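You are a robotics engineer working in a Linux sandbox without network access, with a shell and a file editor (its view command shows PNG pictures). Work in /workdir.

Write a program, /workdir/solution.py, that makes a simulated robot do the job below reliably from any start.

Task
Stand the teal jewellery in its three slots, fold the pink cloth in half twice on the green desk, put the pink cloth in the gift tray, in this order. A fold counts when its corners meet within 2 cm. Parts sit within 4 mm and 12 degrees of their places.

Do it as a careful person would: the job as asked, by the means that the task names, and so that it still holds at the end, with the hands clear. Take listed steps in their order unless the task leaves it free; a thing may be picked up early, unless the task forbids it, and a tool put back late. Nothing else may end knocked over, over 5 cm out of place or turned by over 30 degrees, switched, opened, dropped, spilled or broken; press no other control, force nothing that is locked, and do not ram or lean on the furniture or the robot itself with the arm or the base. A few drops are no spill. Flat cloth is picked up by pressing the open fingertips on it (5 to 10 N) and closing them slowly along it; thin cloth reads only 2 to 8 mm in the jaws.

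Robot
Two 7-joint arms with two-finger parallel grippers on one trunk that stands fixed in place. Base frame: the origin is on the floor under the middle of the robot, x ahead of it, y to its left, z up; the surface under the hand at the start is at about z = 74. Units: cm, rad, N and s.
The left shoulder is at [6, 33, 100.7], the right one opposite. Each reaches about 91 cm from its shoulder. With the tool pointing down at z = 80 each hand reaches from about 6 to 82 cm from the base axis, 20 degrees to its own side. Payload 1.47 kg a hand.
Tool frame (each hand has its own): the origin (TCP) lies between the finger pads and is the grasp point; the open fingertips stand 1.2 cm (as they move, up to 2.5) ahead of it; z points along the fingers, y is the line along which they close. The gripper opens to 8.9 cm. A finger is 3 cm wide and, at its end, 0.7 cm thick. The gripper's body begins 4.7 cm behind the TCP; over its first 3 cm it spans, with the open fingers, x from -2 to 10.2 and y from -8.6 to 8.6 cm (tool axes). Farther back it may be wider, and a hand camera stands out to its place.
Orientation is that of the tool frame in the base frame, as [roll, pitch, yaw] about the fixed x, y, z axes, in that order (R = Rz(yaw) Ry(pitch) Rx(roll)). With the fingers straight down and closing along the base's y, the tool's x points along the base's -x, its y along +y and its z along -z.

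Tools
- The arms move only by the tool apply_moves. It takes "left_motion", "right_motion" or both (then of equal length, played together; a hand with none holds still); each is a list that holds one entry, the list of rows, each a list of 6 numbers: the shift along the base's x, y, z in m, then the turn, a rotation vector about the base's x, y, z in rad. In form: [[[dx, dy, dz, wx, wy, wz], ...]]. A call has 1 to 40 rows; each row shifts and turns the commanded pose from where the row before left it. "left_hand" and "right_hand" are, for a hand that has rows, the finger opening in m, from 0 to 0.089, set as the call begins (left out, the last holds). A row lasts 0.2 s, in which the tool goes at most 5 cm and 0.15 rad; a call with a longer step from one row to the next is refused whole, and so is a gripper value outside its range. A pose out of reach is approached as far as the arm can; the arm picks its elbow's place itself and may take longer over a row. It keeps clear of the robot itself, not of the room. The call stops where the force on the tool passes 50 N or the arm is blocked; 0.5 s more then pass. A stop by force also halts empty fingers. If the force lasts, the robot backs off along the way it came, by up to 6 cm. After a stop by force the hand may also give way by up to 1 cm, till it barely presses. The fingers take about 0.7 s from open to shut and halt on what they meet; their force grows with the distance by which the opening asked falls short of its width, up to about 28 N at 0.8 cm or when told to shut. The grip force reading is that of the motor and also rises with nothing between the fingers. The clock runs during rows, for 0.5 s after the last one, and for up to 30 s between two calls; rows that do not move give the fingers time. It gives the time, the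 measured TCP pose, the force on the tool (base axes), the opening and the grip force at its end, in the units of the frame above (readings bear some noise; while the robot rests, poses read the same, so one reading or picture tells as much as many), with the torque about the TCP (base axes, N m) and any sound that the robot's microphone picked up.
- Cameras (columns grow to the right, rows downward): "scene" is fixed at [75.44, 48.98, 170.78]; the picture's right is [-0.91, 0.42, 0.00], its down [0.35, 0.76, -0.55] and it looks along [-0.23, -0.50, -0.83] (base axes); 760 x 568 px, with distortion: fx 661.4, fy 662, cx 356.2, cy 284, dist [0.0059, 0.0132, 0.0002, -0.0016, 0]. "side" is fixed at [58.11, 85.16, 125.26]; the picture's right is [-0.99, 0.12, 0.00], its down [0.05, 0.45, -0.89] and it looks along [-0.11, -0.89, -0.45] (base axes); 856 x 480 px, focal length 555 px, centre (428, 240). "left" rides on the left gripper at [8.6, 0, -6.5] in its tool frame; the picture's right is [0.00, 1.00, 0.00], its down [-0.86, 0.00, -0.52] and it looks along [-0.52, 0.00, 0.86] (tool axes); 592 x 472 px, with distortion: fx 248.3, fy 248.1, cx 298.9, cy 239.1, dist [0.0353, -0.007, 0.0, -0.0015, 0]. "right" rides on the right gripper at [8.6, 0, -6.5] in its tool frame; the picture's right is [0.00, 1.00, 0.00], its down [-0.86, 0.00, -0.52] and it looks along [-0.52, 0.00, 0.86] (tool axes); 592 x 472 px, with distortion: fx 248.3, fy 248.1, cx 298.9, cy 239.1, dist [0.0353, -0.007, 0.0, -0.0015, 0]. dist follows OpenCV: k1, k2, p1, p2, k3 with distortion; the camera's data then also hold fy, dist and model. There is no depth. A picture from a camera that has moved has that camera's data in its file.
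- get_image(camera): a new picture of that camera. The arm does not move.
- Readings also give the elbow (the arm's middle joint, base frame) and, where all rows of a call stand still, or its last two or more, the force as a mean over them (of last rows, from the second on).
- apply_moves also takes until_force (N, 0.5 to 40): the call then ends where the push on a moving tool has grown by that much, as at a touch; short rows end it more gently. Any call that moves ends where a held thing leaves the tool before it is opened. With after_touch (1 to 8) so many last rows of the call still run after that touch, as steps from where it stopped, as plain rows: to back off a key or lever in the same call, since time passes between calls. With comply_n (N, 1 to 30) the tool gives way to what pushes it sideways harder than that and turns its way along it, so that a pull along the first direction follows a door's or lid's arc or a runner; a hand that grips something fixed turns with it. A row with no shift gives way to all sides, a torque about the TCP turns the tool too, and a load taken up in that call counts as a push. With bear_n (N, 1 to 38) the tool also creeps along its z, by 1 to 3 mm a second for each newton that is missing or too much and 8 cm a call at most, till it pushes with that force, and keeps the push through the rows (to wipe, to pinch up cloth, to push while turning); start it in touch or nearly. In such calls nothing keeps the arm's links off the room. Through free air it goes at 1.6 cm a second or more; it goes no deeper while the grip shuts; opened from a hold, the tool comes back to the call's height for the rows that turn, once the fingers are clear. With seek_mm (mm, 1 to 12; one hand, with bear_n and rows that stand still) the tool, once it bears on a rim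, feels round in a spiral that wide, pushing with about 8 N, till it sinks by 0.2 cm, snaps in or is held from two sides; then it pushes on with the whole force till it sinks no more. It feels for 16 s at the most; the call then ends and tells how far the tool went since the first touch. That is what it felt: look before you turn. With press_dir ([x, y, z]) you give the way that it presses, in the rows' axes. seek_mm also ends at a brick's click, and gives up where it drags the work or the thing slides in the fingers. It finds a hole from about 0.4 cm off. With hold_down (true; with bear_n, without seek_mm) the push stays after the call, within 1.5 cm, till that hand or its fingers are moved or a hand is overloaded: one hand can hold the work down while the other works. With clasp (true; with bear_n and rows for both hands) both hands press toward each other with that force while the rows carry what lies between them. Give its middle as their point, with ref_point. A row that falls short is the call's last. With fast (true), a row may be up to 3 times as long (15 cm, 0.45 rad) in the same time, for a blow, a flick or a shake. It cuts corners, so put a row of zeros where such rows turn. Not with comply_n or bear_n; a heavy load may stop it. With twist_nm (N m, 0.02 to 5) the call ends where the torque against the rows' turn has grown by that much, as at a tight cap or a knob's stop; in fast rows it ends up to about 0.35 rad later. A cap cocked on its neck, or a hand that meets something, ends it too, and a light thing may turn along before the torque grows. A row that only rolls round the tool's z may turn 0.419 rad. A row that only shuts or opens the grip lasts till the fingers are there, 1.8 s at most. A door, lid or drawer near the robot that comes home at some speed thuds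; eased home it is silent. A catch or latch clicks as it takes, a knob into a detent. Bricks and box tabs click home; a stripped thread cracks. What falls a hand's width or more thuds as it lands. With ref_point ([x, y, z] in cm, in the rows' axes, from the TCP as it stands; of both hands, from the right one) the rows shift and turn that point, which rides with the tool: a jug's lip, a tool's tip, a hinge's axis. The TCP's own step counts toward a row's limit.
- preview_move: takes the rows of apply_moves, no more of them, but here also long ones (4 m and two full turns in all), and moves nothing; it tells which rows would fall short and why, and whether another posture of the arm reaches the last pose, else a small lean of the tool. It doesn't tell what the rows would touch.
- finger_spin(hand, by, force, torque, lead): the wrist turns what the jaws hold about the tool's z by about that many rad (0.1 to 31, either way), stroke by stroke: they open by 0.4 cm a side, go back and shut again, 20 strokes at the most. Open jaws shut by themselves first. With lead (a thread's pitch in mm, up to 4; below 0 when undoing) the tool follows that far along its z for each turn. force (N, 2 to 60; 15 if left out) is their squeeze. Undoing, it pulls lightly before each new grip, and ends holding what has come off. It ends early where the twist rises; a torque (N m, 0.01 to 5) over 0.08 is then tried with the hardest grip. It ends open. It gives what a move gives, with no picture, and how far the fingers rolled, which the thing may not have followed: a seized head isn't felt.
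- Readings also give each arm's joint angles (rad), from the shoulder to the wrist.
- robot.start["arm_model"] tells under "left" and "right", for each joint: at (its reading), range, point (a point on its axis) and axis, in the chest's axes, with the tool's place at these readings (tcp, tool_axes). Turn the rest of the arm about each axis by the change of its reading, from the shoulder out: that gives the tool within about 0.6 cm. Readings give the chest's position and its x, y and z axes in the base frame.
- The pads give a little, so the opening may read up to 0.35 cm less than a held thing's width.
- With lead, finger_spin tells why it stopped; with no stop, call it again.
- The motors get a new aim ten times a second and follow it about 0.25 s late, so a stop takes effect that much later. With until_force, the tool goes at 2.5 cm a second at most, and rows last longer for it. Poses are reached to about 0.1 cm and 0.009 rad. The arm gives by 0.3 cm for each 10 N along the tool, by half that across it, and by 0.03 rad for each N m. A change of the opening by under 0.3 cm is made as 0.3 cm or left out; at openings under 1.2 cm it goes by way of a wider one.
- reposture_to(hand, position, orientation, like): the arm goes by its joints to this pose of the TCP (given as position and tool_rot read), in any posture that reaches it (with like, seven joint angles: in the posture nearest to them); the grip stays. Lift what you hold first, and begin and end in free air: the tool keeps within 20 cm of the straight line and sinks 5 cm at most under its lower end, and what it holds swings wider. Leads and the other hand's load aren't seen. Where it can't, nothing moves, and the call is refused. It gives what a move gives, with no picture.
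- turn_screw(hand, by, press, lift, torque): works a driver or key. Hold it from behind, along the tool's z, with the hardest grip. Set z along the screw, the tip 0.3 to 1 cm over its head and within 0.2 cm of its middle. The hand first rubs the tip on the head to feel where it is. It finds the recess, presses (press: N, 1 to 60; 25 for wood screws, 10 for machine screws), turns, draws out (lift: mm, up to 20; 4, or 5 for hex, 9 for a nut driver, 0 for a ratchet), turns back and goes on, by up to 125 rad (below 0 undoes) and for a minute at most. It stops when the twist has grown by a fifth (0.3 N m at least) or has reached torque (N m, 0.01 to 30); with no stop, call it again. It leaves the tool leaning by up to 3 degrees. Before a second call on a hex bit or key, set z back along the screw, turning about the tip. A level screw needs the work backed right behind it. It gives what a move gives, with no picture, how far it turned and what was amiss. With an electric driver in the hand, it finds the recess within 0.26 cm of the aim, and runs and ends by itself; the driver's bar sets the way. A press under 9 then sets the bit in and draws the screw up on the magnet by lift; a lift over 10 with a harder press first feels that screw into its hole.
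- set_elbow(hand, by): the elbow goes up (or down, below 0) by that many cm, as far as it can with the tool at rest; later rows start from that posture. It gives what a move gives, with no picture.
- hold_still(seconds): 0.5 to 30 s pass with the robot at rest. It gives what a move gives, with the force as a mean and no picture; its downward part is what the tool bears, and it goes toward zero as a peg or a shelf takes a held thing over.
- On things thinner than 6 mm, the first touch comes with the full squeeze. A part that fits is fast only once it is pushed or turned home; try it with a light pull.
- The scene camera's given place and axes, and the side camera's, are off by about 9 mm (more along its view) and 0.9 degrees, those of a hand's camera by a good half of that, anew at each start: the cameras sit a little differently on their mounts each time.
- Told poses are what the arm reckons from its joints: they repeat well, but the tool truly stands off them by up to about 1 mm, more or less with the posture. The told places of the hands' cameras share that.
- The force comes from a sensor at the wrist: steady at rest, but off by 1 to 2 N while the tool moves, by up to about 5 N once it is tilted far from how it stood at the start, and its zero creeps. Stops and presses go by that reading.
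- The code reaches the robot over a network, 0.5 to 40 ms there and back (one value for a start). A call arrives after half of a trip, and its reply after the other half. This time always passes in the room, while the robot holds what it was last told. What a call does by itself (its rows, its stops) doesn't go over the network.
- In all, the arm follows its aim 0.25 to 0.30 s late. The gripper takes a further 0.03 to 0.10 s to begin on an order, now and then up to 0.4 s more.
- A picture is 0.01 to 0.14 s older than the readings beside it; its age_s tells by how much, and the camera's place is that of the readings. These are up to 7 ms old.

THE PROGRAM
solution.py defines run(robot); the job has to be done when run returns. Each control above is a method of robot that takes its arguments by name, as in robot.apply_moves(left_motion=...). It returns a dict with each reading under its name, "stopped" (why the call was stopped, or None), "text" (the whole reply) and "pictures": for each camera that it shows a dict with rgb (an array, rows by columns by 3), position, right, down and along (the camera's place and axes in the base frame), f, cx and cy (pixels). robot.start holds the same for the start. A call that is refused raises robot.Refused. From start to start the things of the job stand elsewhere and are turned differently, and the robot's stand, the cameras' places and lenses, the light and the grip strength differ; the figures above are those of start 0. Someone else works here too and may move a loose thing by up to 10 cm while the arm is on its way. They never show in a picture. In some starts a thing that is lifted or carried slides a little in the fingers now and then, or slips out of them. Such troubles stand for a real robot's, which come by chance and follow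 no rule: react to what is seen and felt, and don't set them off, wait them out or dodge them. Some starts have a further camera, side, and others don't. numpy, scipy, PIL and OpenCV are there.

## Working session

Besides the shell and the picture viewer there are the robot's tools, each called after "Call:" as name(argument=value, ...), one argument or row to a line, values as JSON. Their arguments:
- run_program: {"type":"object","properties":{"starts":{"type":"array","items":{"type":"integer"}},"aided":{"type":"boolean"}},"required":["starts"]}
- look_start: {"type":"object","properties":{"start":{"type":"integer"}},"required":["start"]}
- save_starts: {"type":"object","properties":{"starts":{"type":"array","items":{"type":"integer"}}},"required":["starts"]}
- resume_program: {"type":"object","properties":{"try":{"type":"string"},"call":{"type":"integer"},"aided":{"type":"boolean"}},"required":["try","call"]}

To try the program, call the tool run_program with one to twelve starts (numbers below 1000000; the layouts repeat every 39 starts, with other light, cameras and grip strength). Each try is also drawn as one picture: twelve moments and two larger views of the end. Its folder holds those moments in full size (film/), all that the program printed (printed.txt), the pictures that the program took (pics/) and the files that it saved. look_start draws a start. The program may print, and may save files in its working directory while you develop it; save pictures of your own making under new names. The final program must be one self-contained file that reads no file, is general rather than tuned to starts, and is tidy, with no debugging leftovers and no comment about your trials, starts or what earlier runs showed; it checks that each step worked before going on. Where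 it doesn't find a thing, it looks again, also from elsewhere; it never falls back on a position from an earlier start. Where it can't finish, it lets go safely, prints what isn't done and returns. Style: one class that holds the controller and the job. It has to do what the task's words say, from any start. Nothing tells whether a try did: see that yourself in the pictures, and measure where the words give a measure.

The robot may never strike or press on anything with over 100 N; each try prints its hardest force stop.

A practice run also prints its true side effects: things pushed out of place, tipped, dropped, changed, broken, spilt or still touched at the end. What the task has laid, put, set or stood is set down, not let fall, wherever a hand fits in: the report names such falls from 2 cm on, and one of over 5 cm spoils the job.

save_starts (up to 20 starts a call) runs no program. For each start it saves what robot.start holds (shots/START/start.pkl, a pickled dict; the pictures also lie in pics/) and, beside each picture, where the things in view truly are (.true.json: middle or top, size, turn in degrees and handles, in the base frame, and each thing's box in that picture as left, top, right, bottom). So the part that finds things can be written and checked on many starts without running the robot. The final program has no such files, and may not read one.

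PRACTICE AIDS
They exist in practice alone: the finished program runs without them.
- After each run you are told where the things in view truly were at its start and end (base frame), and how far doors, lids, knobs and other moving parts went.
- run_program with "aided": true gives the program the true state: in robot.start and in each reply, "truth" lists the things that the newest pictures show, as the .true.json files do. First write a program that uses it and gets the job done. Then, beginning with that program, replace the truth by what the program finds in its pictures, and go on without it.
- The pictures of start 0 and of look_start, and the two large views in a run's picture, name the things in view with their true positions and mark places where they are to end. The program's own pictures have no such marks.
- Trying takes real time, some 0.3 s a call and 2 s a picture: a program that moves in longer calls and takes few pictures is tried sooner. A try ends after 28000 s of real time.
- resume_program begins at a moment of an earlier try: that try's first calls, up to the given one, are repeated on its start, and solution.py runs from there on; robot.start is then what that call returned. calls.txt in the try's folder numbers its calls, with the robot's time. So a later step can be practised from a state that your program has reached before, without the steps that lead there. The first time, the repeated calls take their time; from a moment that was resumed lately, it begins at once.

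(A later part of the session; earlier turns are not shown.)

```bash
cd /workdir; ls dev; wc -l dev/part_*.py; cat dev/part_cloth.py
```

```text
__pycache__
arms.pkl
ba022.pkl
build.py
cam.py
colstat.py
crop.py
hang.py
jaws.py
job.py
kin.py
lib.py
m.py
montage.py
off.py
old_cloth_033.py
old_cloth_058.py
old_cloth_060.py
old_cloth_062.py
old_cloth_075.py
old_cloth_079.py
part_cloth.py
part_debug.py
part_head.py
part_jewel.py
part_motion.py
part_tail.py
part_vision.py
peeks.py
reach.py
rows.py
seg.py
snaps.py
t10.py
t2.py
t3.py
t4.py
t5.py
t6.py
t7.py
t8.py
t9.py
t_ba.py
t_crop.py
t_dry.py
t_f1.py
t_f2.py
t_feat.py
t_fit.py
t_fit2.py
t_fold.py
t_geo.py
t_match.py
t_mesh.py
t_occ.py
t_out.py
t_pack.py
t_pairs.py
t_pairs2.py
t_plan.py
t_tips.py
t_why.py
top.py
tops.py
truth.py
variants.json
vis.py
x1.py
x10.py
x11.py
x12.py
x13.py
x14.py
x15.py
x16.py
x17.py
x18.py
x19.py
x2.py
x20.py
x21.py
x22.py
x3.py
x4.py
x5.py
x6.py
x7.py
x8.py
x9.py
  488 dev/part_cloth.py
   84 dev/part_debug.py
  177 dev/part_head.py
  443 dev/part_jewel.py
  144 dev/part_motion.py
   35 dev/part_tail.py
  244 dev/part_vision.py
 1615 total

    # -------------------------------------------------------- seeing the cloth

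    def free_from(self):
        """The y from which on the hands are clear of the things on the desk and of the robot's right shoulder."""
        taken = [place(self.pose[name], np.array([(-x, y, 0), (x, y, 0), (x, -y, 0), (-x, -y, 0)]))[:, 1].max()
                 for name, (x, y) in (("tray", TRAY_HALF), ("rest", REST_HALF))]
        taken += [centre[1] + PIECES[name]["radius"] * abs(axis[0]) + 8 for name, centre, axis in self.others(None)]
        return max(*taken, -22, 14 - self.pose["desk"][0] + DESK_HALF[0])

    def bench(self):
        """The middle of the front edge of the desk's free part."""
        desk = self.pose["desk"]
        return np.array([desk[0] - DESK_HALF[0], min(self.free_from() + 22, desk[1] + DESK_HALF[1] - 17), DESK_Z])

    def cloth_outline(self, views, z=DESK_Z + 0.2):
        """The outline of the cloth as all the views show it, as evenly spaced points going anticlockwise, or None."""
        desk, cell = self.pose["desk"], 0.125
        low, high = desk[:2] - DESK_HALF - 4, desk[:2] + DESK_HALF + 4
        pink, other = False, False
        for view in views:
            _, here, free = self.from_above(view, low, high, cell, z, "pink", "free")
            pink, other = pink | here & free, other | ~here & free
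        contours = cv2.findContours(grow(grow(pink & ~other, 3), -3).astype(np.uint8), cv2.RETR_EXTERNAL,
                                    cv2.CHAIN_APPROX_NONE)[0]
        contour = max(contours, key=cv2.contourArea, default=None)
        if contour is None or cv2.contourArea(contour) * cell ** 2 < 30:
            return None
        points = gaussian_filter1d(low + contour[:, 0, ::-1] * cell, 1.5, axis=0, mode="wrap")
        way = np.r_[0, np.cumsum(np.linalg.norm(np.diff(points, axis=0), axis=1))]
        even = np.arange(0, way[-1], 0.2)
        return np.c_[np.interp(even, way, points[:, 0]), np.interp(even, way, points[:, 1]), np.full(len(even), z)]

    def look_at_cloth(self):
        """The cloth's outline, looked for on the free part of the desk first."""
        if self.now["clock"] > PATIENCE:
            raise RuntimeError("the cloth does not come out neat")
        bench = self.bench()
        for left, right in ((14, -14), (14, -40), (26, -55)):
            goals = {hand: (bench + [10, aside, 31], tool(0, np.radians(29))) for hand, aside in zip(SIDE, (left, right))}
            self.travel(goals, width=0)
            for hand in SIDE:
                if self.twisted(hand):
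                    self.unwind(hand, *goals[hand])
            outline = self.cloth_outline([self.picture(hand) for hand in SIDE])
            if outline is not None and outline[:, 1].mean() > bench[1] + right - 12:
                return outline
        raise RuntimeError("the cloth was not found")

    @staticmethod
    def tips(outline):
        """Where an outline juts out, each with the direction inward and how much it looks like a corner of the cloth."""
        def bend(points):
            before, after = (heading((np.roll(outline, by, 0) - outline).T) for by in (points, -points))
            return (before - after) % (2 * np.pi), after

        (angles, onward), (fine, _) = bend(14), bend(5)
        merits = np.linalg.norm(outline - outline.mean(0), axis=1) / 5 - 1.7 * fine
        return [dict(point=outline[i], along=0.2 * i, merit=merits[i], inward=unit(onward[i] + angles[i] / 2))
                for i in np.flatnonzero((angles == minimum_filter1d(angles, 21, mode="wrap")) & (angles < 2.4))]

    @staticmethod
    def quadrangle(outline):
        """The corners at which the four sides of an outline would meet, anticlockwise from the near left one."""
        corners = np.c_[cv2.boxPoints(cv2.minAreaRect(np.float32(outline[:, :2]))), np.full(4, DESK_Z)]
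        corners = corners[np.argsort((heading((corners - corners.mean(0)).T) - np.pi / 2) % (2 * np.pi))]
        for _ in range(2):
            lines = []
            for start, end in zip(corners, np.roll(corners, -1, 0)):
                along, inward, _ = unplace((*start[:2], heading(end - start)), outline).T
                length = np.linalg.norm(end - start)
                side = (abs(along - length / 2) < 0.4 * length) & (inward < np.ptp(inward) / 4)
                points = outline[side] if side.sum() > 5 else np.array([start, end])
                dx, dy, x, y = cv2.fitLine(np.float32(points[:, :2]), cv2.DIST_L12, 0, 0.01, 0.01).ravel()
                lines.append(np.cross([x, y, 1], [x + dx, y + dy, 1]))
            meetings = np.cross(np.roll(lines, 1, 0), lines)
            corners[:, :2] = meetings[:, :2] / meetings[:, 2:]
        return corners

    def measure(self, outline, folds):
        """How much longer the outline's sides are than with so many folds, and how blunt its corners are."""
        corners = self.quadrangle(outline)
        excess = np.linalg.norm(np.roll(corners, -1, 0) - corners, axis=1) - np.tile(FOLDED[folds], 2)
        return excess, np.linalg.norm(corners[:, None] - outline, axis=2).min(1)

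    def neat(self, outline, folds):
        """Whether an outline is that of the cloth lying flat, folded so many times with its corners together."""
        excess, blunt = self.measure(outline, folds)
        self.note("NEAT", folds, excess, blunt)
        return excess.min() > -1.6 and excess.max() < 1.6 and blunt.max() < (1.25 if folds == 0 else 1.8)

    # -------------------------------------------------------- holding the cloth

    def leaning(self, hand, point, facing, toward=None, swing=0 * UP, most=70):
        """The tool pose with its fingertips at a point and swung as wished, leaning on `toward` as its reach asks."""
        toward = bearing(hand, point) if toward is None else toward
        swings = (swing + tilt * unit(toward) for tilt in np.radians(range(0, most + 1, 5)))
        options = (tool(facing, np.linalg.norm(swing), heading(swing)) for swing in swings)
        axes = max(options, key=lambda axes: min(self.spare(hand, point - TIP * axes[:, 2], axes, 4), 2.5))
        return point - TIP * axes[:, 2], axes

    def unhindered(self, position, axes, opening):
        """Whether the hand, with its fingertips on the cloth, is over the desk and clear of what stands there."""
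        tips = position + np.array([(x, y * opening / 2, TIP) for x in (-FINGER, FINGER) for y in (-1, 0, 1)]) @ axes.T
        body = position + hull(opening) @ axes.T
        return (self.on_desk(tips, 0.3).all() and (tips[:, 2] - self.ground(None, tips, 1.3)).min() > -1
                and (body[:, 2] - self.ground(None, body, 3)).min() > 0.5)

    def plan_pinch(self, hand, point, facing, lean=0, freedom=(0, 20, -20, 40, -40, 60, -60)):
        """A tool pose that pinches a point with both fingers alike, facing as nearly as it can as wished, or None."""
        point = at(point, self.ground(None, point[None])[0])
        for facing in facing + np.radians(freedom):
            toward = facing if np.cos(facing - bearing(hand, point)) > 0 else facing + np.pi
            pose = tips_on(point, self.leaning(hand, point, facing, toward, lean * unit(facing), 35)[1])
            if self.spare(hand, *pose, 5) > 0.8 and self.unhindered(*pose, 5):
                return pose
        return None

    def fingertips(self, hand):
        return self.position(hand) + TIP * self.axes(hand)[:, 2]

    def holding(self, hands=SIDE):
        return [hand for hand in hands if 0.11 < self.opening(hand) < 1.8]

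    def press(self, poses, push):
        """Lower the fingertips onto the cloth and bear on it; the options that keep the push up."""
        self.move({hand: [(p + (tip_at(self.opening(hand)) - TIP + 0.3) * UP, axes)] for hand, (p, axes) in poses.items()},
                  step=0.5, until_force=3)
        pressing = dict(bear_n=push, press_dir=[0, 0, -1])
        self.grip(poses, None, **pressing)
        return pressing

    def hover(self, poses, *heights):
        """Bring the hands down through heights above tool poses; true if they get there."""
        self.move({hand: [(p + height * UP, axes) for height in heights] for hand, (p, axes) in poses.items()}, step=2)
        return all(self.arrived(hand, p + heights[-1] * UP, 0.8) for hand, (p, _) in poses.items())

    @staticmethod
    def outward(places):
        """For each hand the level direction away from the other one, if there is another."""
        middle = np.mean(list(places.values()), 0)
        return {hand: (len(places) - 1) * unit(heading(point - middle)) for hand, point in places.items()}

    def pinch(self, poses, opening, push, gather=0, narrow=0):
        """Press the open fingertips on the cloth, shut them along it and lift a little; the hands that hold it.

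        Two hands first slide toward each other by `gather`, which leaves cloth for their inner fingers to take up.
        From the opening `narrow` on, the fingers shut clear of the desk, on the faces of the ridge they have raised.
        """
        outward = self.outward({hand: p for hand, (p, _) in poses.items()})
        self.travel({hand: (p + 9 * UP + 4 * outward[hand], axes) for hand, (p, axes) in poses.items()}, width=opening)
        if self.hover(poses, 5, 1.2):
            pressing = self.press(poses, push)
            if gather:
                self.move({hand: [(self.position(hand) - gather * outward[hand], None)] for hand in poses},
                          step=0.7, **pressing)
            self.grip(poses, narrow, rows=1, **pressing)
            self.note("shut", *map(self.opening, poses))
            if narrow:
                self.peek()
                if self.V['up']:
                    self.move({hand: [(self.position(hand) + self.V['up'] * UP, None)] for hand in poses})
                    self.grip(poses, 0, rows=1)
                else:
                    self.grip(poses, None, **dict(pressing, bear_n=1))
                    self.grip(poses, 0, rows=1)
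                self.peek()
        self.move({hand: [(at(self.position(hand) - 0.4 * (not narrow) * outward[hand], p[2] + 2.5), None)]
                   for hand, (p, _) in poses.items()}, step=0.8)
        return [hand for hand in self.holding(poses) if self.opening(hand) > 0.17 or narrow]

    def withdraw(self, hands):
        """Let go of the cloth and lift the hands away from it and from each other."""
        if self.holding(hands):
            self.grip(hands, 4.4, rows=2)
        outward = self.outward({hand: self.position(hand) for hand in hands})
        self.move({hand: [(self.position(hand) + 4 * UP, None), (self.position(hand) + 9 * UP + 5 * way, None)]
                   for hand, way in outward.items()}, step=2.5)

    def smooth_out(self, poses, outward):
        """Bear on the cloth and slide each hand's outer finger along it, which draws ridges flat."""
        pressing = self.press(poses, 4)
        drifts = {hand: 2.4 * np.sign(axes[:, 1] @ outward[hand]) * axes[:, 1] for hand, (_, axes) in poses.items()}
        self.move({hand: [(self.position(hand) + at(drift, 0), None)] for hand, drift in drifts.items()},
                  step=0.8, width=5, **pressing)

    def carry(self, path, grips, **options):
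        """Move the hands' middle through points, each hand at its (offset, facing); true if they keep the cloth."""
        self.move({hand: [self.leaning(hand, point + offset, facing) for point in path]
                   for hand, (offset, facing) in grips.items()}, **options)
        return self.holding(grips) == list(grips)

    def pair_paths(self, stations, trail=0, slack=0):
        """Tool paths that carry both hands as one to the first station (middle, way ahead), and on through the rest."""
        left, right = (self.fingertips(hand) for hand in SIDE)
        middle, ahead = (left + right) / 2, wrap(heading(left - right) - np.pi / 2)
        first = zip(np.linspace(at(middle, stations[0][0][2]), stations[0][0], 9), np.linspace(ahead, stations[0][1], 9))
        stations, paths = [*first, *stations[1:]], {hand: [] for hand in SIDE}
        for hand in SIDE:
            swing, facing = swing_and_facing(self.axes(hand))
            offset = (self.fingertips(hand) - middle) * (1 - slack / np.linalg.norm(left - right))
            for k, (point, way) in enumerate(stations):
                turned = turn(UP * (way - ahead))
                lean = turned @ np.cross(UP, swing) - trail * min(k / 8, 1) * unit(way)
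                paths[hand].append(self.leaning(hand, point + turned @ offset, facing + way - ahead, swing=lean))
        return {hand: path[:9] for hand, path in paths.items()}, {hand: path[9:] for hand, path in paths.items()}

    # ------------------------------------------------------ spreading the cloth

    def plan_pair(self, spots):
        """Poses that pinch two spots, with the hands turned and leaning so that they clear each other, or None."""
        grips = [(0, 0), (30, 0), (-30, 0), (60, 0), (90, 0), (-60, 0), (-90, 0), (70, -20), (90, -20)]
        line = heading(spots["left"] - spots["right"])
        ahead = wrap(line - np.pi / 2)
        if abs(ahead) > (1.65 if np.linalg.norm(spots["left"] - spots["right"]) > 20.5 else 0.95):
            return None
        options = [[(rank, pose) for rank, (outward, lean) in enumerate(np.radians(grips))
                    for pose in [self.plan_pinch(hand, spots[hand], ahead + SIDE[hand] * outward, lean, [0])] if pose]
                   for hand in SIDE]
        across = np.array([unit(line + aside) for aside in np.radians([-60, -30, 0, 30, 60])]).T
        for pair in sorted(product(*options), key=lambda pair: pair[0][0] + pair[1][0]):
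            left, right = ((position + hull(4.4) @ axes.T) @ across for _, (position, axes) in pair)
            if (left.min(0) - right.max(0)).max() > (2 if abs(ahead) < 0.95 else 5):
                return {hand: pose for hand, (_, pose) in zip(SIDE, pair)}
        return None

    def pair_score(self, outline, left, right, held):
< truncated lines 326-332 >
...5)

    def choose_pair(self, outline, held, inset):
        """The tool poses within the two tips that are most likely the ends of one hem, or None."""
        for pair in sorted(permutations(self.tips(outline), 2), key=lambda pair: -self.pair_score(outline, *pair, held)):
            poses = self.plan_pair({hand: tip["point"] + inset * tip["inward"] for hand, tip in zip(SIDE, pair)})
            if poses:
                self.note("pair", 0, "x", *(tip["point"][:2] for tip in pair))
                return poses
        return None

    def choose_spot(self, outline):
        """The tool pose for the tip that juts out farthest, or else for any spot within the outline."""
        middle = outline.mean(0)
        tips = sorted(self.tips(outline), key=lambda tip: self.chance.normal(0, 0.3) - tip["merit"])
        spots = [tip["point"] + 3.4 * tip["inward"] for tip in tips]
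        spots += [middle + way * (point - middle) for way in (0.3, 0.6, 0.8) for point in outline[::15]]
        for spot in spots:
            for hand in sorted(SIDE, key=lambda hand: np.linalg.norm(spot - SHOULDER[hand])):
                pose = self.plan_pinch(hand, spot, bearing(hand, spot))
                if pose:
                    return {hand: pose}
        raise RuntimeError("the cloth is out of reach")

    def lay_out(self, grips, path, end):
        """Draw the hanging cloth along a path, then down to `end`, and smooth it out there."""
        ends = ({hand: self.plan_pinch(hand, end - [back, aside, 0] + narrow * offset, facing)
                 for hand, (offset, facing) in grips.items()}
                for narrow in (1, 0.8) for back in range(0, 15, 2) for aside in (0, 2, -2))
        poses = next((poses for poses in ends if None not in poses.values()), None)
        if poses is None:
            self.carry([self.bench() + [15, 0, 30], self.bench() + [15, 0, 2]], grips, step=2.5)
            return
        end = np.mean([at(p + TIP * axes[:, 2], DESK_Z) for p, axes in poses.values()], 0)
        if self.carry(path[:1], grips, step=2.5):
            self.call("hold_still", seconds=0.5)
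            self.peek()
            back = unit(heading(path[-1] - end))
            if self.carry([*path[1:], end + 3 * back + 2.5 * UP], grips, step=2):
                self.hover(poses, 1.2)
                self.smooth_out(poses, {hand: offset - 12 * back for hand, (offset, _) in grips.items()})

    def spread_by_one(self, hand):
        """Let the cloth hang from one hand and lay it out across the free part of the desk."""
        bench, other = self.bench(), "left" if hand == "right" else "right"
        self.shift(other, 8 * self.outward({each: self.position(each) for each in SIDE})[other], width=3)
        self.travel({other: (HOME[other] + [0, 8 * SIDE[other], 0], tool(0))})
        start = at((min(bench[0] + 37, 79), bench[1] + 2 + 12 * SIDE[hand]), DESK_Z)
        end = at((max(bench[0] + 6, 36), bench[1] - 14 * SIDE[hand]), DESK_Z)
        grips = {hand: (0 * UP, swing_and_facing(self.axes(hand))[1])}
        if self.carry([at(self.fingertips(hand), DESK_Z + height) for height in (15, 40)], grips, step=3):
            self.lay_out(grips, [start + gone * (end - start) + height * UP
                                 for gone, height in ((0, 39), (0.15, 22), (0.5, 7))], end)

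    def spread_by_two(self, middle, length):
        """Lift the cloth in both hands, pull it taut between them and lay it out; `length` of it hangs below them.

        Cloth that trails behind the hands is drawn over the desk's front edge, which combs its hem straight.
        Cloth that trails beyond them is drawn toward the robot, gently enough for the hem to land unrolled.
        """
        left, right = (self.fingertips(hand) for hand in SIDE)
        bench, span = self.bench(), np.linalg.norm(left - right)
        if np.cross(left - right, middle - right)[2] > 0:
            high, *path, end = bench + np.array([(10, 0, length + 4), (-1.5, 0, length + 1), (-1.5, 0, 13), (10, 0, 9),
                                                 (length + 4.5, 0, 0)])
        else:
            start, end = (at((x, bench[1]), DESK_Z) for x in (min(bench[0] + 41, 87), max(bench[0] + 4.5, 31)))
            high = bench + [25, 0, 31]
            path = start + np.array([(0, 0, 26), (0, 0, 23.3), (-8, 0, 21.4), (-15, 0, 19.5), (-21, 0, 15.5)])
        self.move(self.pair_paths([(high, 0)], slack=np.clip(span - 19, 0, 2.5))[0], step=3)
        if len(self.holding()) < 2:
            return
        slack = self.move({hand: [(self.position(hand) + [0, SIDE[hand] * (40 - span) / 2, 0], None)] for hand in SIDE},
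                          step=0.25, until_force=2.5)
        span = (self.fingertips("left") - self.fingertips("right"))[1] - 0.8
        self.note("span", span, self.force("left"), self.force("right"))
        if slack or span < 14.5:
            self.grip([min(SIDE, key=self.opening)], 3)
        if len(self.holding()) == 2:
            self.lay_out({hand: (np.array([0, SIDE[hand] * span / 2, 0]), swing_and_facing(self.axes(hand))[1])
                          for hand in SIDE}, path, end)

    def spread(self, outline, held=(), stalls=0):
        """Take the cloth by its likeliest corners, or if stuck by one, and lay it out anew; where it was let go.

        The narrower the pinch, the likelier it takes only one of several layers.
        """
        shown = self.shown(outline)
        inset, opening = 3.4 if shown > 0.6 else 2.4, 4.6 if shown > 0.85 else 4 - 0.35 * min(stalls, 2)
        stuck = stalls % 5 == 4 and shown < 0.6
        poses = not stuck and self.choose_pair(outline, held, inset) or self.choose_spot(outline)
        self.go_home(*(hand for hand in SIDE if hand not in poses))
        span = np.linalg.norm(np.ptp([position for position, _ in poses.values()], axis=0))
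        self.note("opening", opening)
        hands = self.pinch(poses, opening, 8, 2 * (span > 21 and shown > 0.6))
        for hand, (position, axes) in poses.items():
            if hand not in hands:
                self.pinch({hand: (position + 0.8 * unit(heading(outline.mean(0) - position)), axes)}, 4.6, 12)
        if self.holding(poses) == list(poses):
            if len(poses) == 2:
                self.spread_by_two(outline.mean(0), 30 - inset)
            if len(self.holding(poses)) == 1:
                self.spread_by_one(*self.holding(poses))
        held = [at(self.fingertips(hand), DESK_Z) for hand in poses]
        self.withdraw(list(poses))
        return held

    def mend(self, outline, blunt):
        """Roll out the corners that are turned under, by pressing their arches down and inward."""
        corners = self.quadrangle(outline)
        for corner, lacking in zip(corners, blunt):
            inward = unit(heading(corners.mean(0) - corner))
            for hand in sorted(SIDE, key=lambda hand: np.linalg.norm(corner - SHOULDER[hand])) * int(lacking > 1.1):
                facing = nearest_facing(inward, bearing(hand, corner))
                pose = self.plan_pinch(hand, corner + (lacking + 1.5) * inward, facing)
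                if pose:
                    self.go_home(*(other for other in SIDE if other != hand))
                    path = [(pose[0] - back * inward + height * UP, pose[1])
                            for back, height in ((3, 7), (3, 2.4), (1.8, 1.6), (0.8, 1.1), (0, 0.4))]
                    self.travel({hand: path[0]}, width=0.3)
                    self.go(hand, *path[1:], step=1)
                    self.peek()
                    self.smooth_out({hand: pose}, {hand: -inward})
                    self.withdraw([hand])
                    break

    @staticmethod
    def shown(outline):
        return cv2.contourArea(np.float32(outline[:, :2])) / CLOTH ** 2

    def flatten(self, outline):
        """Lay the cloth out over and over till it lies open and flat; its outline."""
        held, best, stalls, mended = [], 0, 0, False
        while not self.neat(outline, 0):
            shown, (excess, blunt) = self.shown(outline), self.measure(outline, 0)
            mended = not mended and shown > 0.92 and excess.min() > -2.2 and 1.1 < blunt.max() < 2.6
            if mended:
                self.note("mend", blunt)
                self.mend(outline, blunt)
            else:
                stalls = 0 if shown > best + 0.07 or shown < best - 0.3 else stalls + 1
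                held, best = self.spread(outline, held, stalls), best if stalls else shown
            outline = self.look_at_cloth()
        return outline

    # -------------------------------------------------------- folding the cloth

    def draw_down(self, approach, paths, way, beyond):
        """Bring the hanging cloth into place, draw it down along tool paths, let go and brush its crease flat."""
        self.move(approach, step=2.5)
        self.call("hold_still", seconds=0.5)
        self.peek()
        self.move(paths, step=1.8)
        self.peek()
        self.grip(paths, 2.3)
        self.move({hand: [(self.position(hand) + beyond * unit(way) + step, None)
                          for step in (0, 5 * UP, [0, 6 * SIDE[hand] * (len(paths) - 1), 12])] for hand in paths}, step=1.8)

    def plan_across(self, corners, grips):
        """Poses that pinch the middles of the left and right sides, with each hand at its (inset, facing, lean), or None."""
        ends = dict(left=(corners[0] + corners[3]) / 2, right=(corners[1] + corners[2]) / 2)
        line = unit(heading(ends["left"] - ends["right"]))
        poses = {hand: self.plan_pinch(hand, ends[hand] - SIDE[hand] * inset * line, heading(facing * line), lean,
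                                       (0, 10, -10, 20, -20)) for hand, (inset, facing, lean) in zip(SIDE, grips)}
        return None if None in poses.values() else poses

    def first_fold(self, corners):
        """Lift the cloth by the middles of two hems, turn it a quarter and draw it down to the right, doubled."""
        poses = self.plan_across(corners, [(2.3, 1, 0), (2.3, 1, 0)])
        if poses and self.pinch(poses, self.V['w1'], 8, narrow=self.V['n1']) == list(SIDE):
            end, way = at((self.bench()[0] + 17, self.free_from() + 9), DESK_Z), -np.pi / 2
            stations = [(end + [0, left, height], way)
                        for left, height in ((26, 15.3), (17, 11.8), (12, 8.3), (4, 2), (0, 1.2))]
            self.draw_down(*self.pair_paths(stations, np.radians(25), self.V['s1']), way, 4)
        elif poses:
            self.withdraw(SIDE)
        return bool(poses)

    def second_fold(self, corners):
        """Lift the strip by the middles of its long sides and draw it over the desk's front edge, doubled."""
        poses = (self.plan_across(corners, [(2.4, 1, 0), (2, -1, -0.37)])
                 or self.plan_across(corners, [(2.4, 1, -0.37), (2, -1, 0)]))
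        if poses and self.pinch(poses, self.V['w2'], 8, narrow=self.V['n2']) == list(SIDE):
            edge = at((self.bench()[0], self.free_from() + 13), DESK_Z)
            stations = [(edge + [ahead, 0, height], 0)
                        for ahead, height in ((-6, 15.5), (-4, 8), (3, 6), (11, max(3, self.V['low'] + 0.7)), (17, self.V['low']))]
            self.draw_down(*self.pair_paths(stations, self.V['t2'], self.V['s2']), 0, self.V['b2'])
        elif poses:
            self.withdraw(SIDE)
        return bool(poses)

    def plan_packing(self):
        """The best tool path that lands the cloth beside the tray and draws it over the rim, and the way that it goes."""
        tray, plans = self.pose["tray"], []
        for way, across, trail in product(tray[2] + [0, np.pi], (np.pi / 2, -np.pi / 2), np.radians([25, 15, 5, -10])):
            axes, frame = tool(way + across, trail, way + np.pi), (*place(tray, COMPARTMENT)[:2], way)
            path = [(place(frame, (gone, 0, COMPARTMENT[2] + height)) - TIP * axes[:, 2], axes)
                    for gone, height in self.V[self.V['pk']]]
            spare = min(self.spare("right", *pose, 2.3) for pose in path)
            landing = self.ground(None, place(frame, np.mgrid[-22:-11:2, -7:8:2, 0:1].reshape(3, -1).T))
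            plans.append((min(spare, 1) - abs(trail - 0.25) - (landing > DESK_Z).any() + np.cos(way) / 10, path, way))
        self.note("plan", max(p[0] for p in plans))
        return max(plans, key=lambda plan: plan[0])[1:]

    def pack(self, corners):
        """Lift the folded cloth by its last crease and draw it into the compartment; false if out of reach."""
        crease = (corners[2] + corners[3]) / 2
        body = unit(heading(corners.mean(0) - crease))
        pose = self.plan_pinch("right", crease + 0.3 * body, heading(body) - np.pi / 2, 0, (0, 10, -10, 20, -20))
        if pose is None or self.ground(None, corners).max() > DESK_Z:
            return False
        self.go_home("left")
        self.locate("tray", "right")
        self.travel({"right": (pose[0] + 7 * UP, pose[1])}, width=4.5)
        self.hover({"right": pose}, 0.45)
        self.grip(["right"], 0, rows=1)
        self.note("ridge", self.opening("right"))
        if self.holding(["right"]) or self.pinch({"right": pose}, 4.5, 7):
            here, (path, way) = self.position("right"), self.plan_packing()
            approach = [(here + 5 * body + 6 * UP, None), (at(here + 7 * body, DESK_Z + 26), None),
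                        (at(path[0][0], DESK_Z + 26), path[0][1]), path[0]]
            self.draw_down({"right": approach}, {"right": path[1:]}, way, self.V['tb'])
        return True

    def packed(self):
        """Look whether the cloth lies folded in the tray's compartment."""
        self.grip(["right"], OPEN, rows=1)
        self.locate("tray", "right")
        target, views = place(self.pose["tray"], COMPARTMENT), []
        for facing in (-0.9, 0.9):
            self.travel({"right": self.viewpoint("right", target, bearing("right", target) + facing, 22)})
            views.append(self.picture("right"))
        outline = self.cloth_outline(views, COMPARTMENT[2] + 0.3)
        if outline is None:
            return False
        inside = np.abs(unplace(self.pose["tray"], outline) - COMPARTMENT)[:, :2].max() < 10.1
        return self.neat(outline, 2) and inside

    def fold_and_pack(self):
        """Go from stage to stage, each time looking at the result, and start over where it is not neat."""
        folds = 0
        while not self.done["put the cloth in the tray"]:
            outline = self.look_at_cloth()
            folds = next((count for count in range(folds, 0, -1) if self.neat(outline, count)), 0)
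            self.done["fold the cloth twice"] = folds == 2
            if folds == 0:
                outline = self.flatten(outline)
            if not (self.first_fold, self.second_fold, self.pack)[folds](self.quadrangle(outline)):
                self.spread(outline)
                folds = 0
            elif folds < 2:
                folds += 1
            else:
                self.done["put the cloth in the tray"] = self.packed()
```

```bash
cd /workdir; cat dev/x22.py; echo ------; cat dev/part_debug.py; echo -----; cat dev/part_tail.py
```

```text
def rel(j, ref=None):
    C = j.corners(); ref = C.mean(0) if ref is None else ref
    return f"{(C - ref)[:, :2].round(1).tolist()} z {np.round(C[:, 2] - 74, 1)} max {max(j.gaps())} top {j.T['pink cloth']['top_z'] - 74:.1f}"
def tamp(j, h, a, b, inward, n):
    R = tool(nearest_facing(inward, 0)); pts = [at(p + 1.0 * inward, 74 + TIP) for p in np.linspace(a, b, n)]
    j.travel({h: (pts[0] + 4 * UP, R)}, width=0)
    path = [(p + k * inward + z * UP, R) for p in pts for k, z in ((1.2, 2.3), (0, 0.1), (0, 0.1), (0, 2.3))]
    j.go(h, *path, step=1.5); j.shift(h, 5 * UP); j.picture(h); print('tamped', rel(j))
def MAIN(j):
    v = j.variant(); j.restore(v['run']); j.V = dict(j.V, **v); j.peeks = v.get('peeks', False)
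    P = pickle.load(open(f"/workdir/runs/{v['run']}/{v['top']}_top.pkl", 'rb')); j.pose = P['pose']
    print({k: x for k, x in v.items() if k not in ('run', 'top')}); Q = j.quadrangle(P['outline'])
    if v['tamp']:
        j.go_home('left'); e = unit(heading(Q[2] - Q[1]))
        tamp(j, 'right', Q[1] + 1.4 * e, Q[2] - 1.4 * e, turn(UP * np.pi / 2) @ e, 10); Q = j.quadrangle(j.look_at_cloth()); print(rel(j))
    peek = j.peek
    def p2(): peek(); print('  ', rel(j), *[np.r_[j.opening(h), j.force(h)].round(1) for h in j.holding()])
    j.peek = p2
    j.second_fold(Q); j.picture('left'); print('F2', rel(j))
------

import pickle, time, traceback
np.set_printoptions(precision=2, suppress=True, linewidth=200)
class Dev(Job):
    def __init__(self, robot):
        super().__init__(robot); self.n = 0; self.T = {}; self.calls = 0; self.t0 = time.time()
        self.f = open('log.txt', 'w', buffering=1); self.see(robot.start)
    def see(self, o):
        if o.get('truth'): self.T.update({t['name']: t for t in o['truth']})
    def note(self, *a):
        print(f"{self.now['clock']:6.1f} #{self.calls}", *[np.round(x, 2) if isinstance(x, (float, np.ndarray)) else x for x in a], file=self.f)
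    def call(self, control, **k):
        o = super().call(control, **k); self.see(o); self.calls += 1
        hs = [h for h in SIDE if h + '_motion' in k or k.get('hand') == h]
        for h in hs:
            print(f"   {self.now['clock']:6.1f} #{self.calls} {control[:5]} {h[0]} n{len(k.get(h + '_motion', [[]])[0])}", self.position(h), 'F', self.force(h), 'w', self.opening(h), self.now[h + '_gripper_force'],
                  'q', np.array(self.now[h + '_joint angles']), (o.get('stopped') or '')[:70], *[l[:110] for l in o['text'].split('\n') if 'reach' in l or 'sound' in l or 'heard' in l or 'short' in l], file=self.f)
        return o
    def view(self, hand, shot):
        v = super().view(hand, shot); self.n += 1; v['n'] = self.n
        cv2.imwrite(f'p{self.n:03d}_{hand}.jpg', shot['rgb'][..., ::-1], [cv2.IMWRITE_JPEG_QUALITY, 92])
        state = {k: x for k, x in self.now.items() if k.startswith(('left_', 'right_', 'clock'))}
        pickle.dump(dict(shot, hand=hand, state=state, truth=dict(self.T), mount=dict(self.mount), pose=dict(self.pose), origin=dict(self.origin), calls=self.calls), open(f'p{self.n:03d}_{hand}.pkl', 'wb'))
        c = self.T.get('pink cloth')
        for nm in PIECES:
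            t = self.T.get('teal resin ' + nm)
            if t and hand == 'right' and np.linalg.norm(np.array(t['centre']) - self.position(hand)) < 7: self.note('true offset', nm, (np.array(t['centre']) - self.position(hand)) @ self.axes(hand), t['tilt'])
        self.note('pic', self.n, hand, *([c['own_corners'], c['lies_open']] if c and self.cloth_log else []))
        return v
    V = dict(w1=7, n1=2.3, s1=-0.5, w2=7, n2=2.3, s2=-0.1, t2=0, b2=0, up=0.85, low=1.5, pk='D', trails=[15, 5], tb=0.5,
             R=((-14, 19), (-13, 13), (-10, 12.4), (-7.5, 10.2), (-6.5, 7.5), (-5, 4.5), (-3, 2.5), (-1, 1), (6, 0.8)),
             D=((-24, 15), (-19, 11.2), (-14, 7.5), (-10, 5.5), (-7, 3.5), (-4, 1), (6.5, 0.8)))
    cloth_log = False; k = 0; peeks = False
    def peek(self):
        self.note('peek', self.corners().round(1).tolist(), *[np.r_[self.fingertips(h), self.force(h)] for h in self.holding()])
        if not self.peeks: return
        cam = self.peeks if isinstance(self.peeks, str) else 'side' if 'side' in self.robot.start['pictures'] else 'scene'
        self.k += 1; cv2.imwrite(f'c{self.k:02d}_{cam}.jpg', self.call('get_image', camera=cam)['pictures'][cam]['rgb'][..., ::-1])
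    @staticmethod
    def area(outline): return cv2.contourArea(np.float32(outline[:, :2]))
    def corners(self): return np.array(self.T['pink cloth']['own_corners']) if 'pink cloth' in self.T else np.zeros((0, 3))
    top = None; story = []
    def px(self, p): return int((self.top_c[1] + 25 - p[1]) * 8), int((self.top_c[0] + 25 - p[0]) * 8)
    def save_top(self): cv2.imwrite(self.top_f, self.top[..., ::-1])
    def cloth_outline(self, views, *a, **k):
        o = super().cloth_outline(views, *a, **k)
        c = self.top_c = np.array([self.pose['desk'][0], self.bench()[1] if o is None else o[:, 1].mean()])
        im = self.top = np.ascontiguousarray(self.from_above(views[0], c - 25, c + 25, 0.125, 74.2, 'rgb')[1][::-1, ::-1].clip(0, 255).astype(np.uint8))
        if o is not None:
            for p in o[::4]: cv2.circle(im, self.px(p), 0, (255, 255, 255), -1)
            for t in self.tips(o): cv2.circle(im, self.px(t['point']), 3, (255, 255, 0), 1)
            cv2.putText(im, f"{self.area(o) / CLOTH ** 2:.2f}", (330, 22), 0, 0.7, (255, 255, 255), 2)
        for i, q in enumerate(self.corners()): cv2.circle(im, self.px(q), 2, (0, 0, 255), -1); cv2.putText(im, str(i), self.px(q), 0, 0.6, (0, 0, 255), 2)
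        self.k += 1; self.top_f = f'c{self.k:02d}_top.jpg'; self.save_top()
        pickle.dump(dict(outline=o, corners=self.corners(), pose=dict(self.pose), pics=[v['n'] for v in views], calls=self.calls), open(self.top_f[:-3] + 'pkl', 'wb'))
        self.note('TOP', self.k, None if o is None else self.area(o) / CLOTH ** 2, self.corners().round(1).tolist(), self.gaps() if len(self.corners()) else '')
        self.story.append(None if o is None else round(self.area(o) / CLOTH ** 2, 2))
        return o
    def pinch(self, poses, opening, *a, **k):
        if self.top is not None:
            for h, (p, R) in poses.items():
                for sd in (-1, 1): cv2.line(self.top, *[self.px(p + R @ [x, sd * opening / 2, TIP]) for x in (-1.5, 1.5)], (0, 255, 0) if h == 'left' else (0, 255, 255), 2)
            self.save_top()
        r = super().pinch(poses, opening, *a, **k); self.note('PINCH', r, *[self.opening(h) for h in poses]); return r
    def restore(self, run):
        import glob
        P = pickle.load(open(sorted(glob.glob(f'/workdir/runs/{run}/p[0-9]*.pkl'))[-1], 'rb'))
        self.mount, self.pose, self.origin = P['mount'], P['pose'], P['origin']
    def variant(self):
        import json
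        V = json.load(open('/workdir/dev/variants.json')); json.dump(V[1:], open('/workdir/dev/variants.json', 'w')); return V[0]
    def gaps(self):
        C = self.corners()[:, :2]; return [round(float(np.linalg.norm(C[i] - C[k])), 1) for i, k in ((0, 1), (1, 2), (2, 3), (3, 0), (0, 2), (1, 3))]
    def quick_start(self):
        HOLDS['rest'] = (6.0, [((4, 0, 74.4), 0), ((7, 0, 74.4), np.pi)])
        self.survey(); self.go_home('left'); self.park_rest(); self.note('bench', self.bench())
    def calibrate(self, views):
        super().calibrate(views); self.note('mount', self.mount, self.pose)
def run(robot):
    job = Dev(robot)
    try: MAIN(job)
    except Exception: traceback.print_exc(file=job.f); print(traceback.format_exc()[-400:])
    job.note('real', time.time() - job.t0)
def MAIN(job): job.run()
-----
    # ------------------------------------------------------------------- job

    def let_go(self):
        """Lower whatever the hands still hold till it touches, and release it."""
        for hand in SIDE:
            if self.opening(hand) > 0.11 and self.now[hand + "_gripper_force"] > 6:
                self.go(hand, (at(self.position(hand), DESK_Z + TIP), None), step=0.5, until_force=3)
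                self.grip([hand], min(self.opening(hand) + 2, OPEN))
                self.shift(hand, 9 * UP)

    def attempt(self, *steps):
        """Take steps in their order; where one can't be finished, let go and leave out the rest."""
        try:
            for step in steps:
                step()
            return True
        except (RuntimeError, self.robot.Refused) as trouble:
            print(f"Stopped: {trouble}.")
            self.let_go()
            return False

    def run(self):
        finished = self.attempt(self.survey, self.stand_jewellery, self.park_rest, self.fold_and_pack)
        self.attempt(self.put_back)
        if finished:
            self.attempt(self.stand_jewellery)
        self.go_home(*SIDE)
        undone = [f"stand the {name} in its slot" for name in PIECES if name not in self.seated]
        undone += [step for step, done in self.done.items() if not done]
        undone += [f"put the {name} back" for name in self.origin]
        print(f"Not done: {'; '.join(undone)}." if undone else "The job is done.")


def run(robot):
    Job(robot).run()
```

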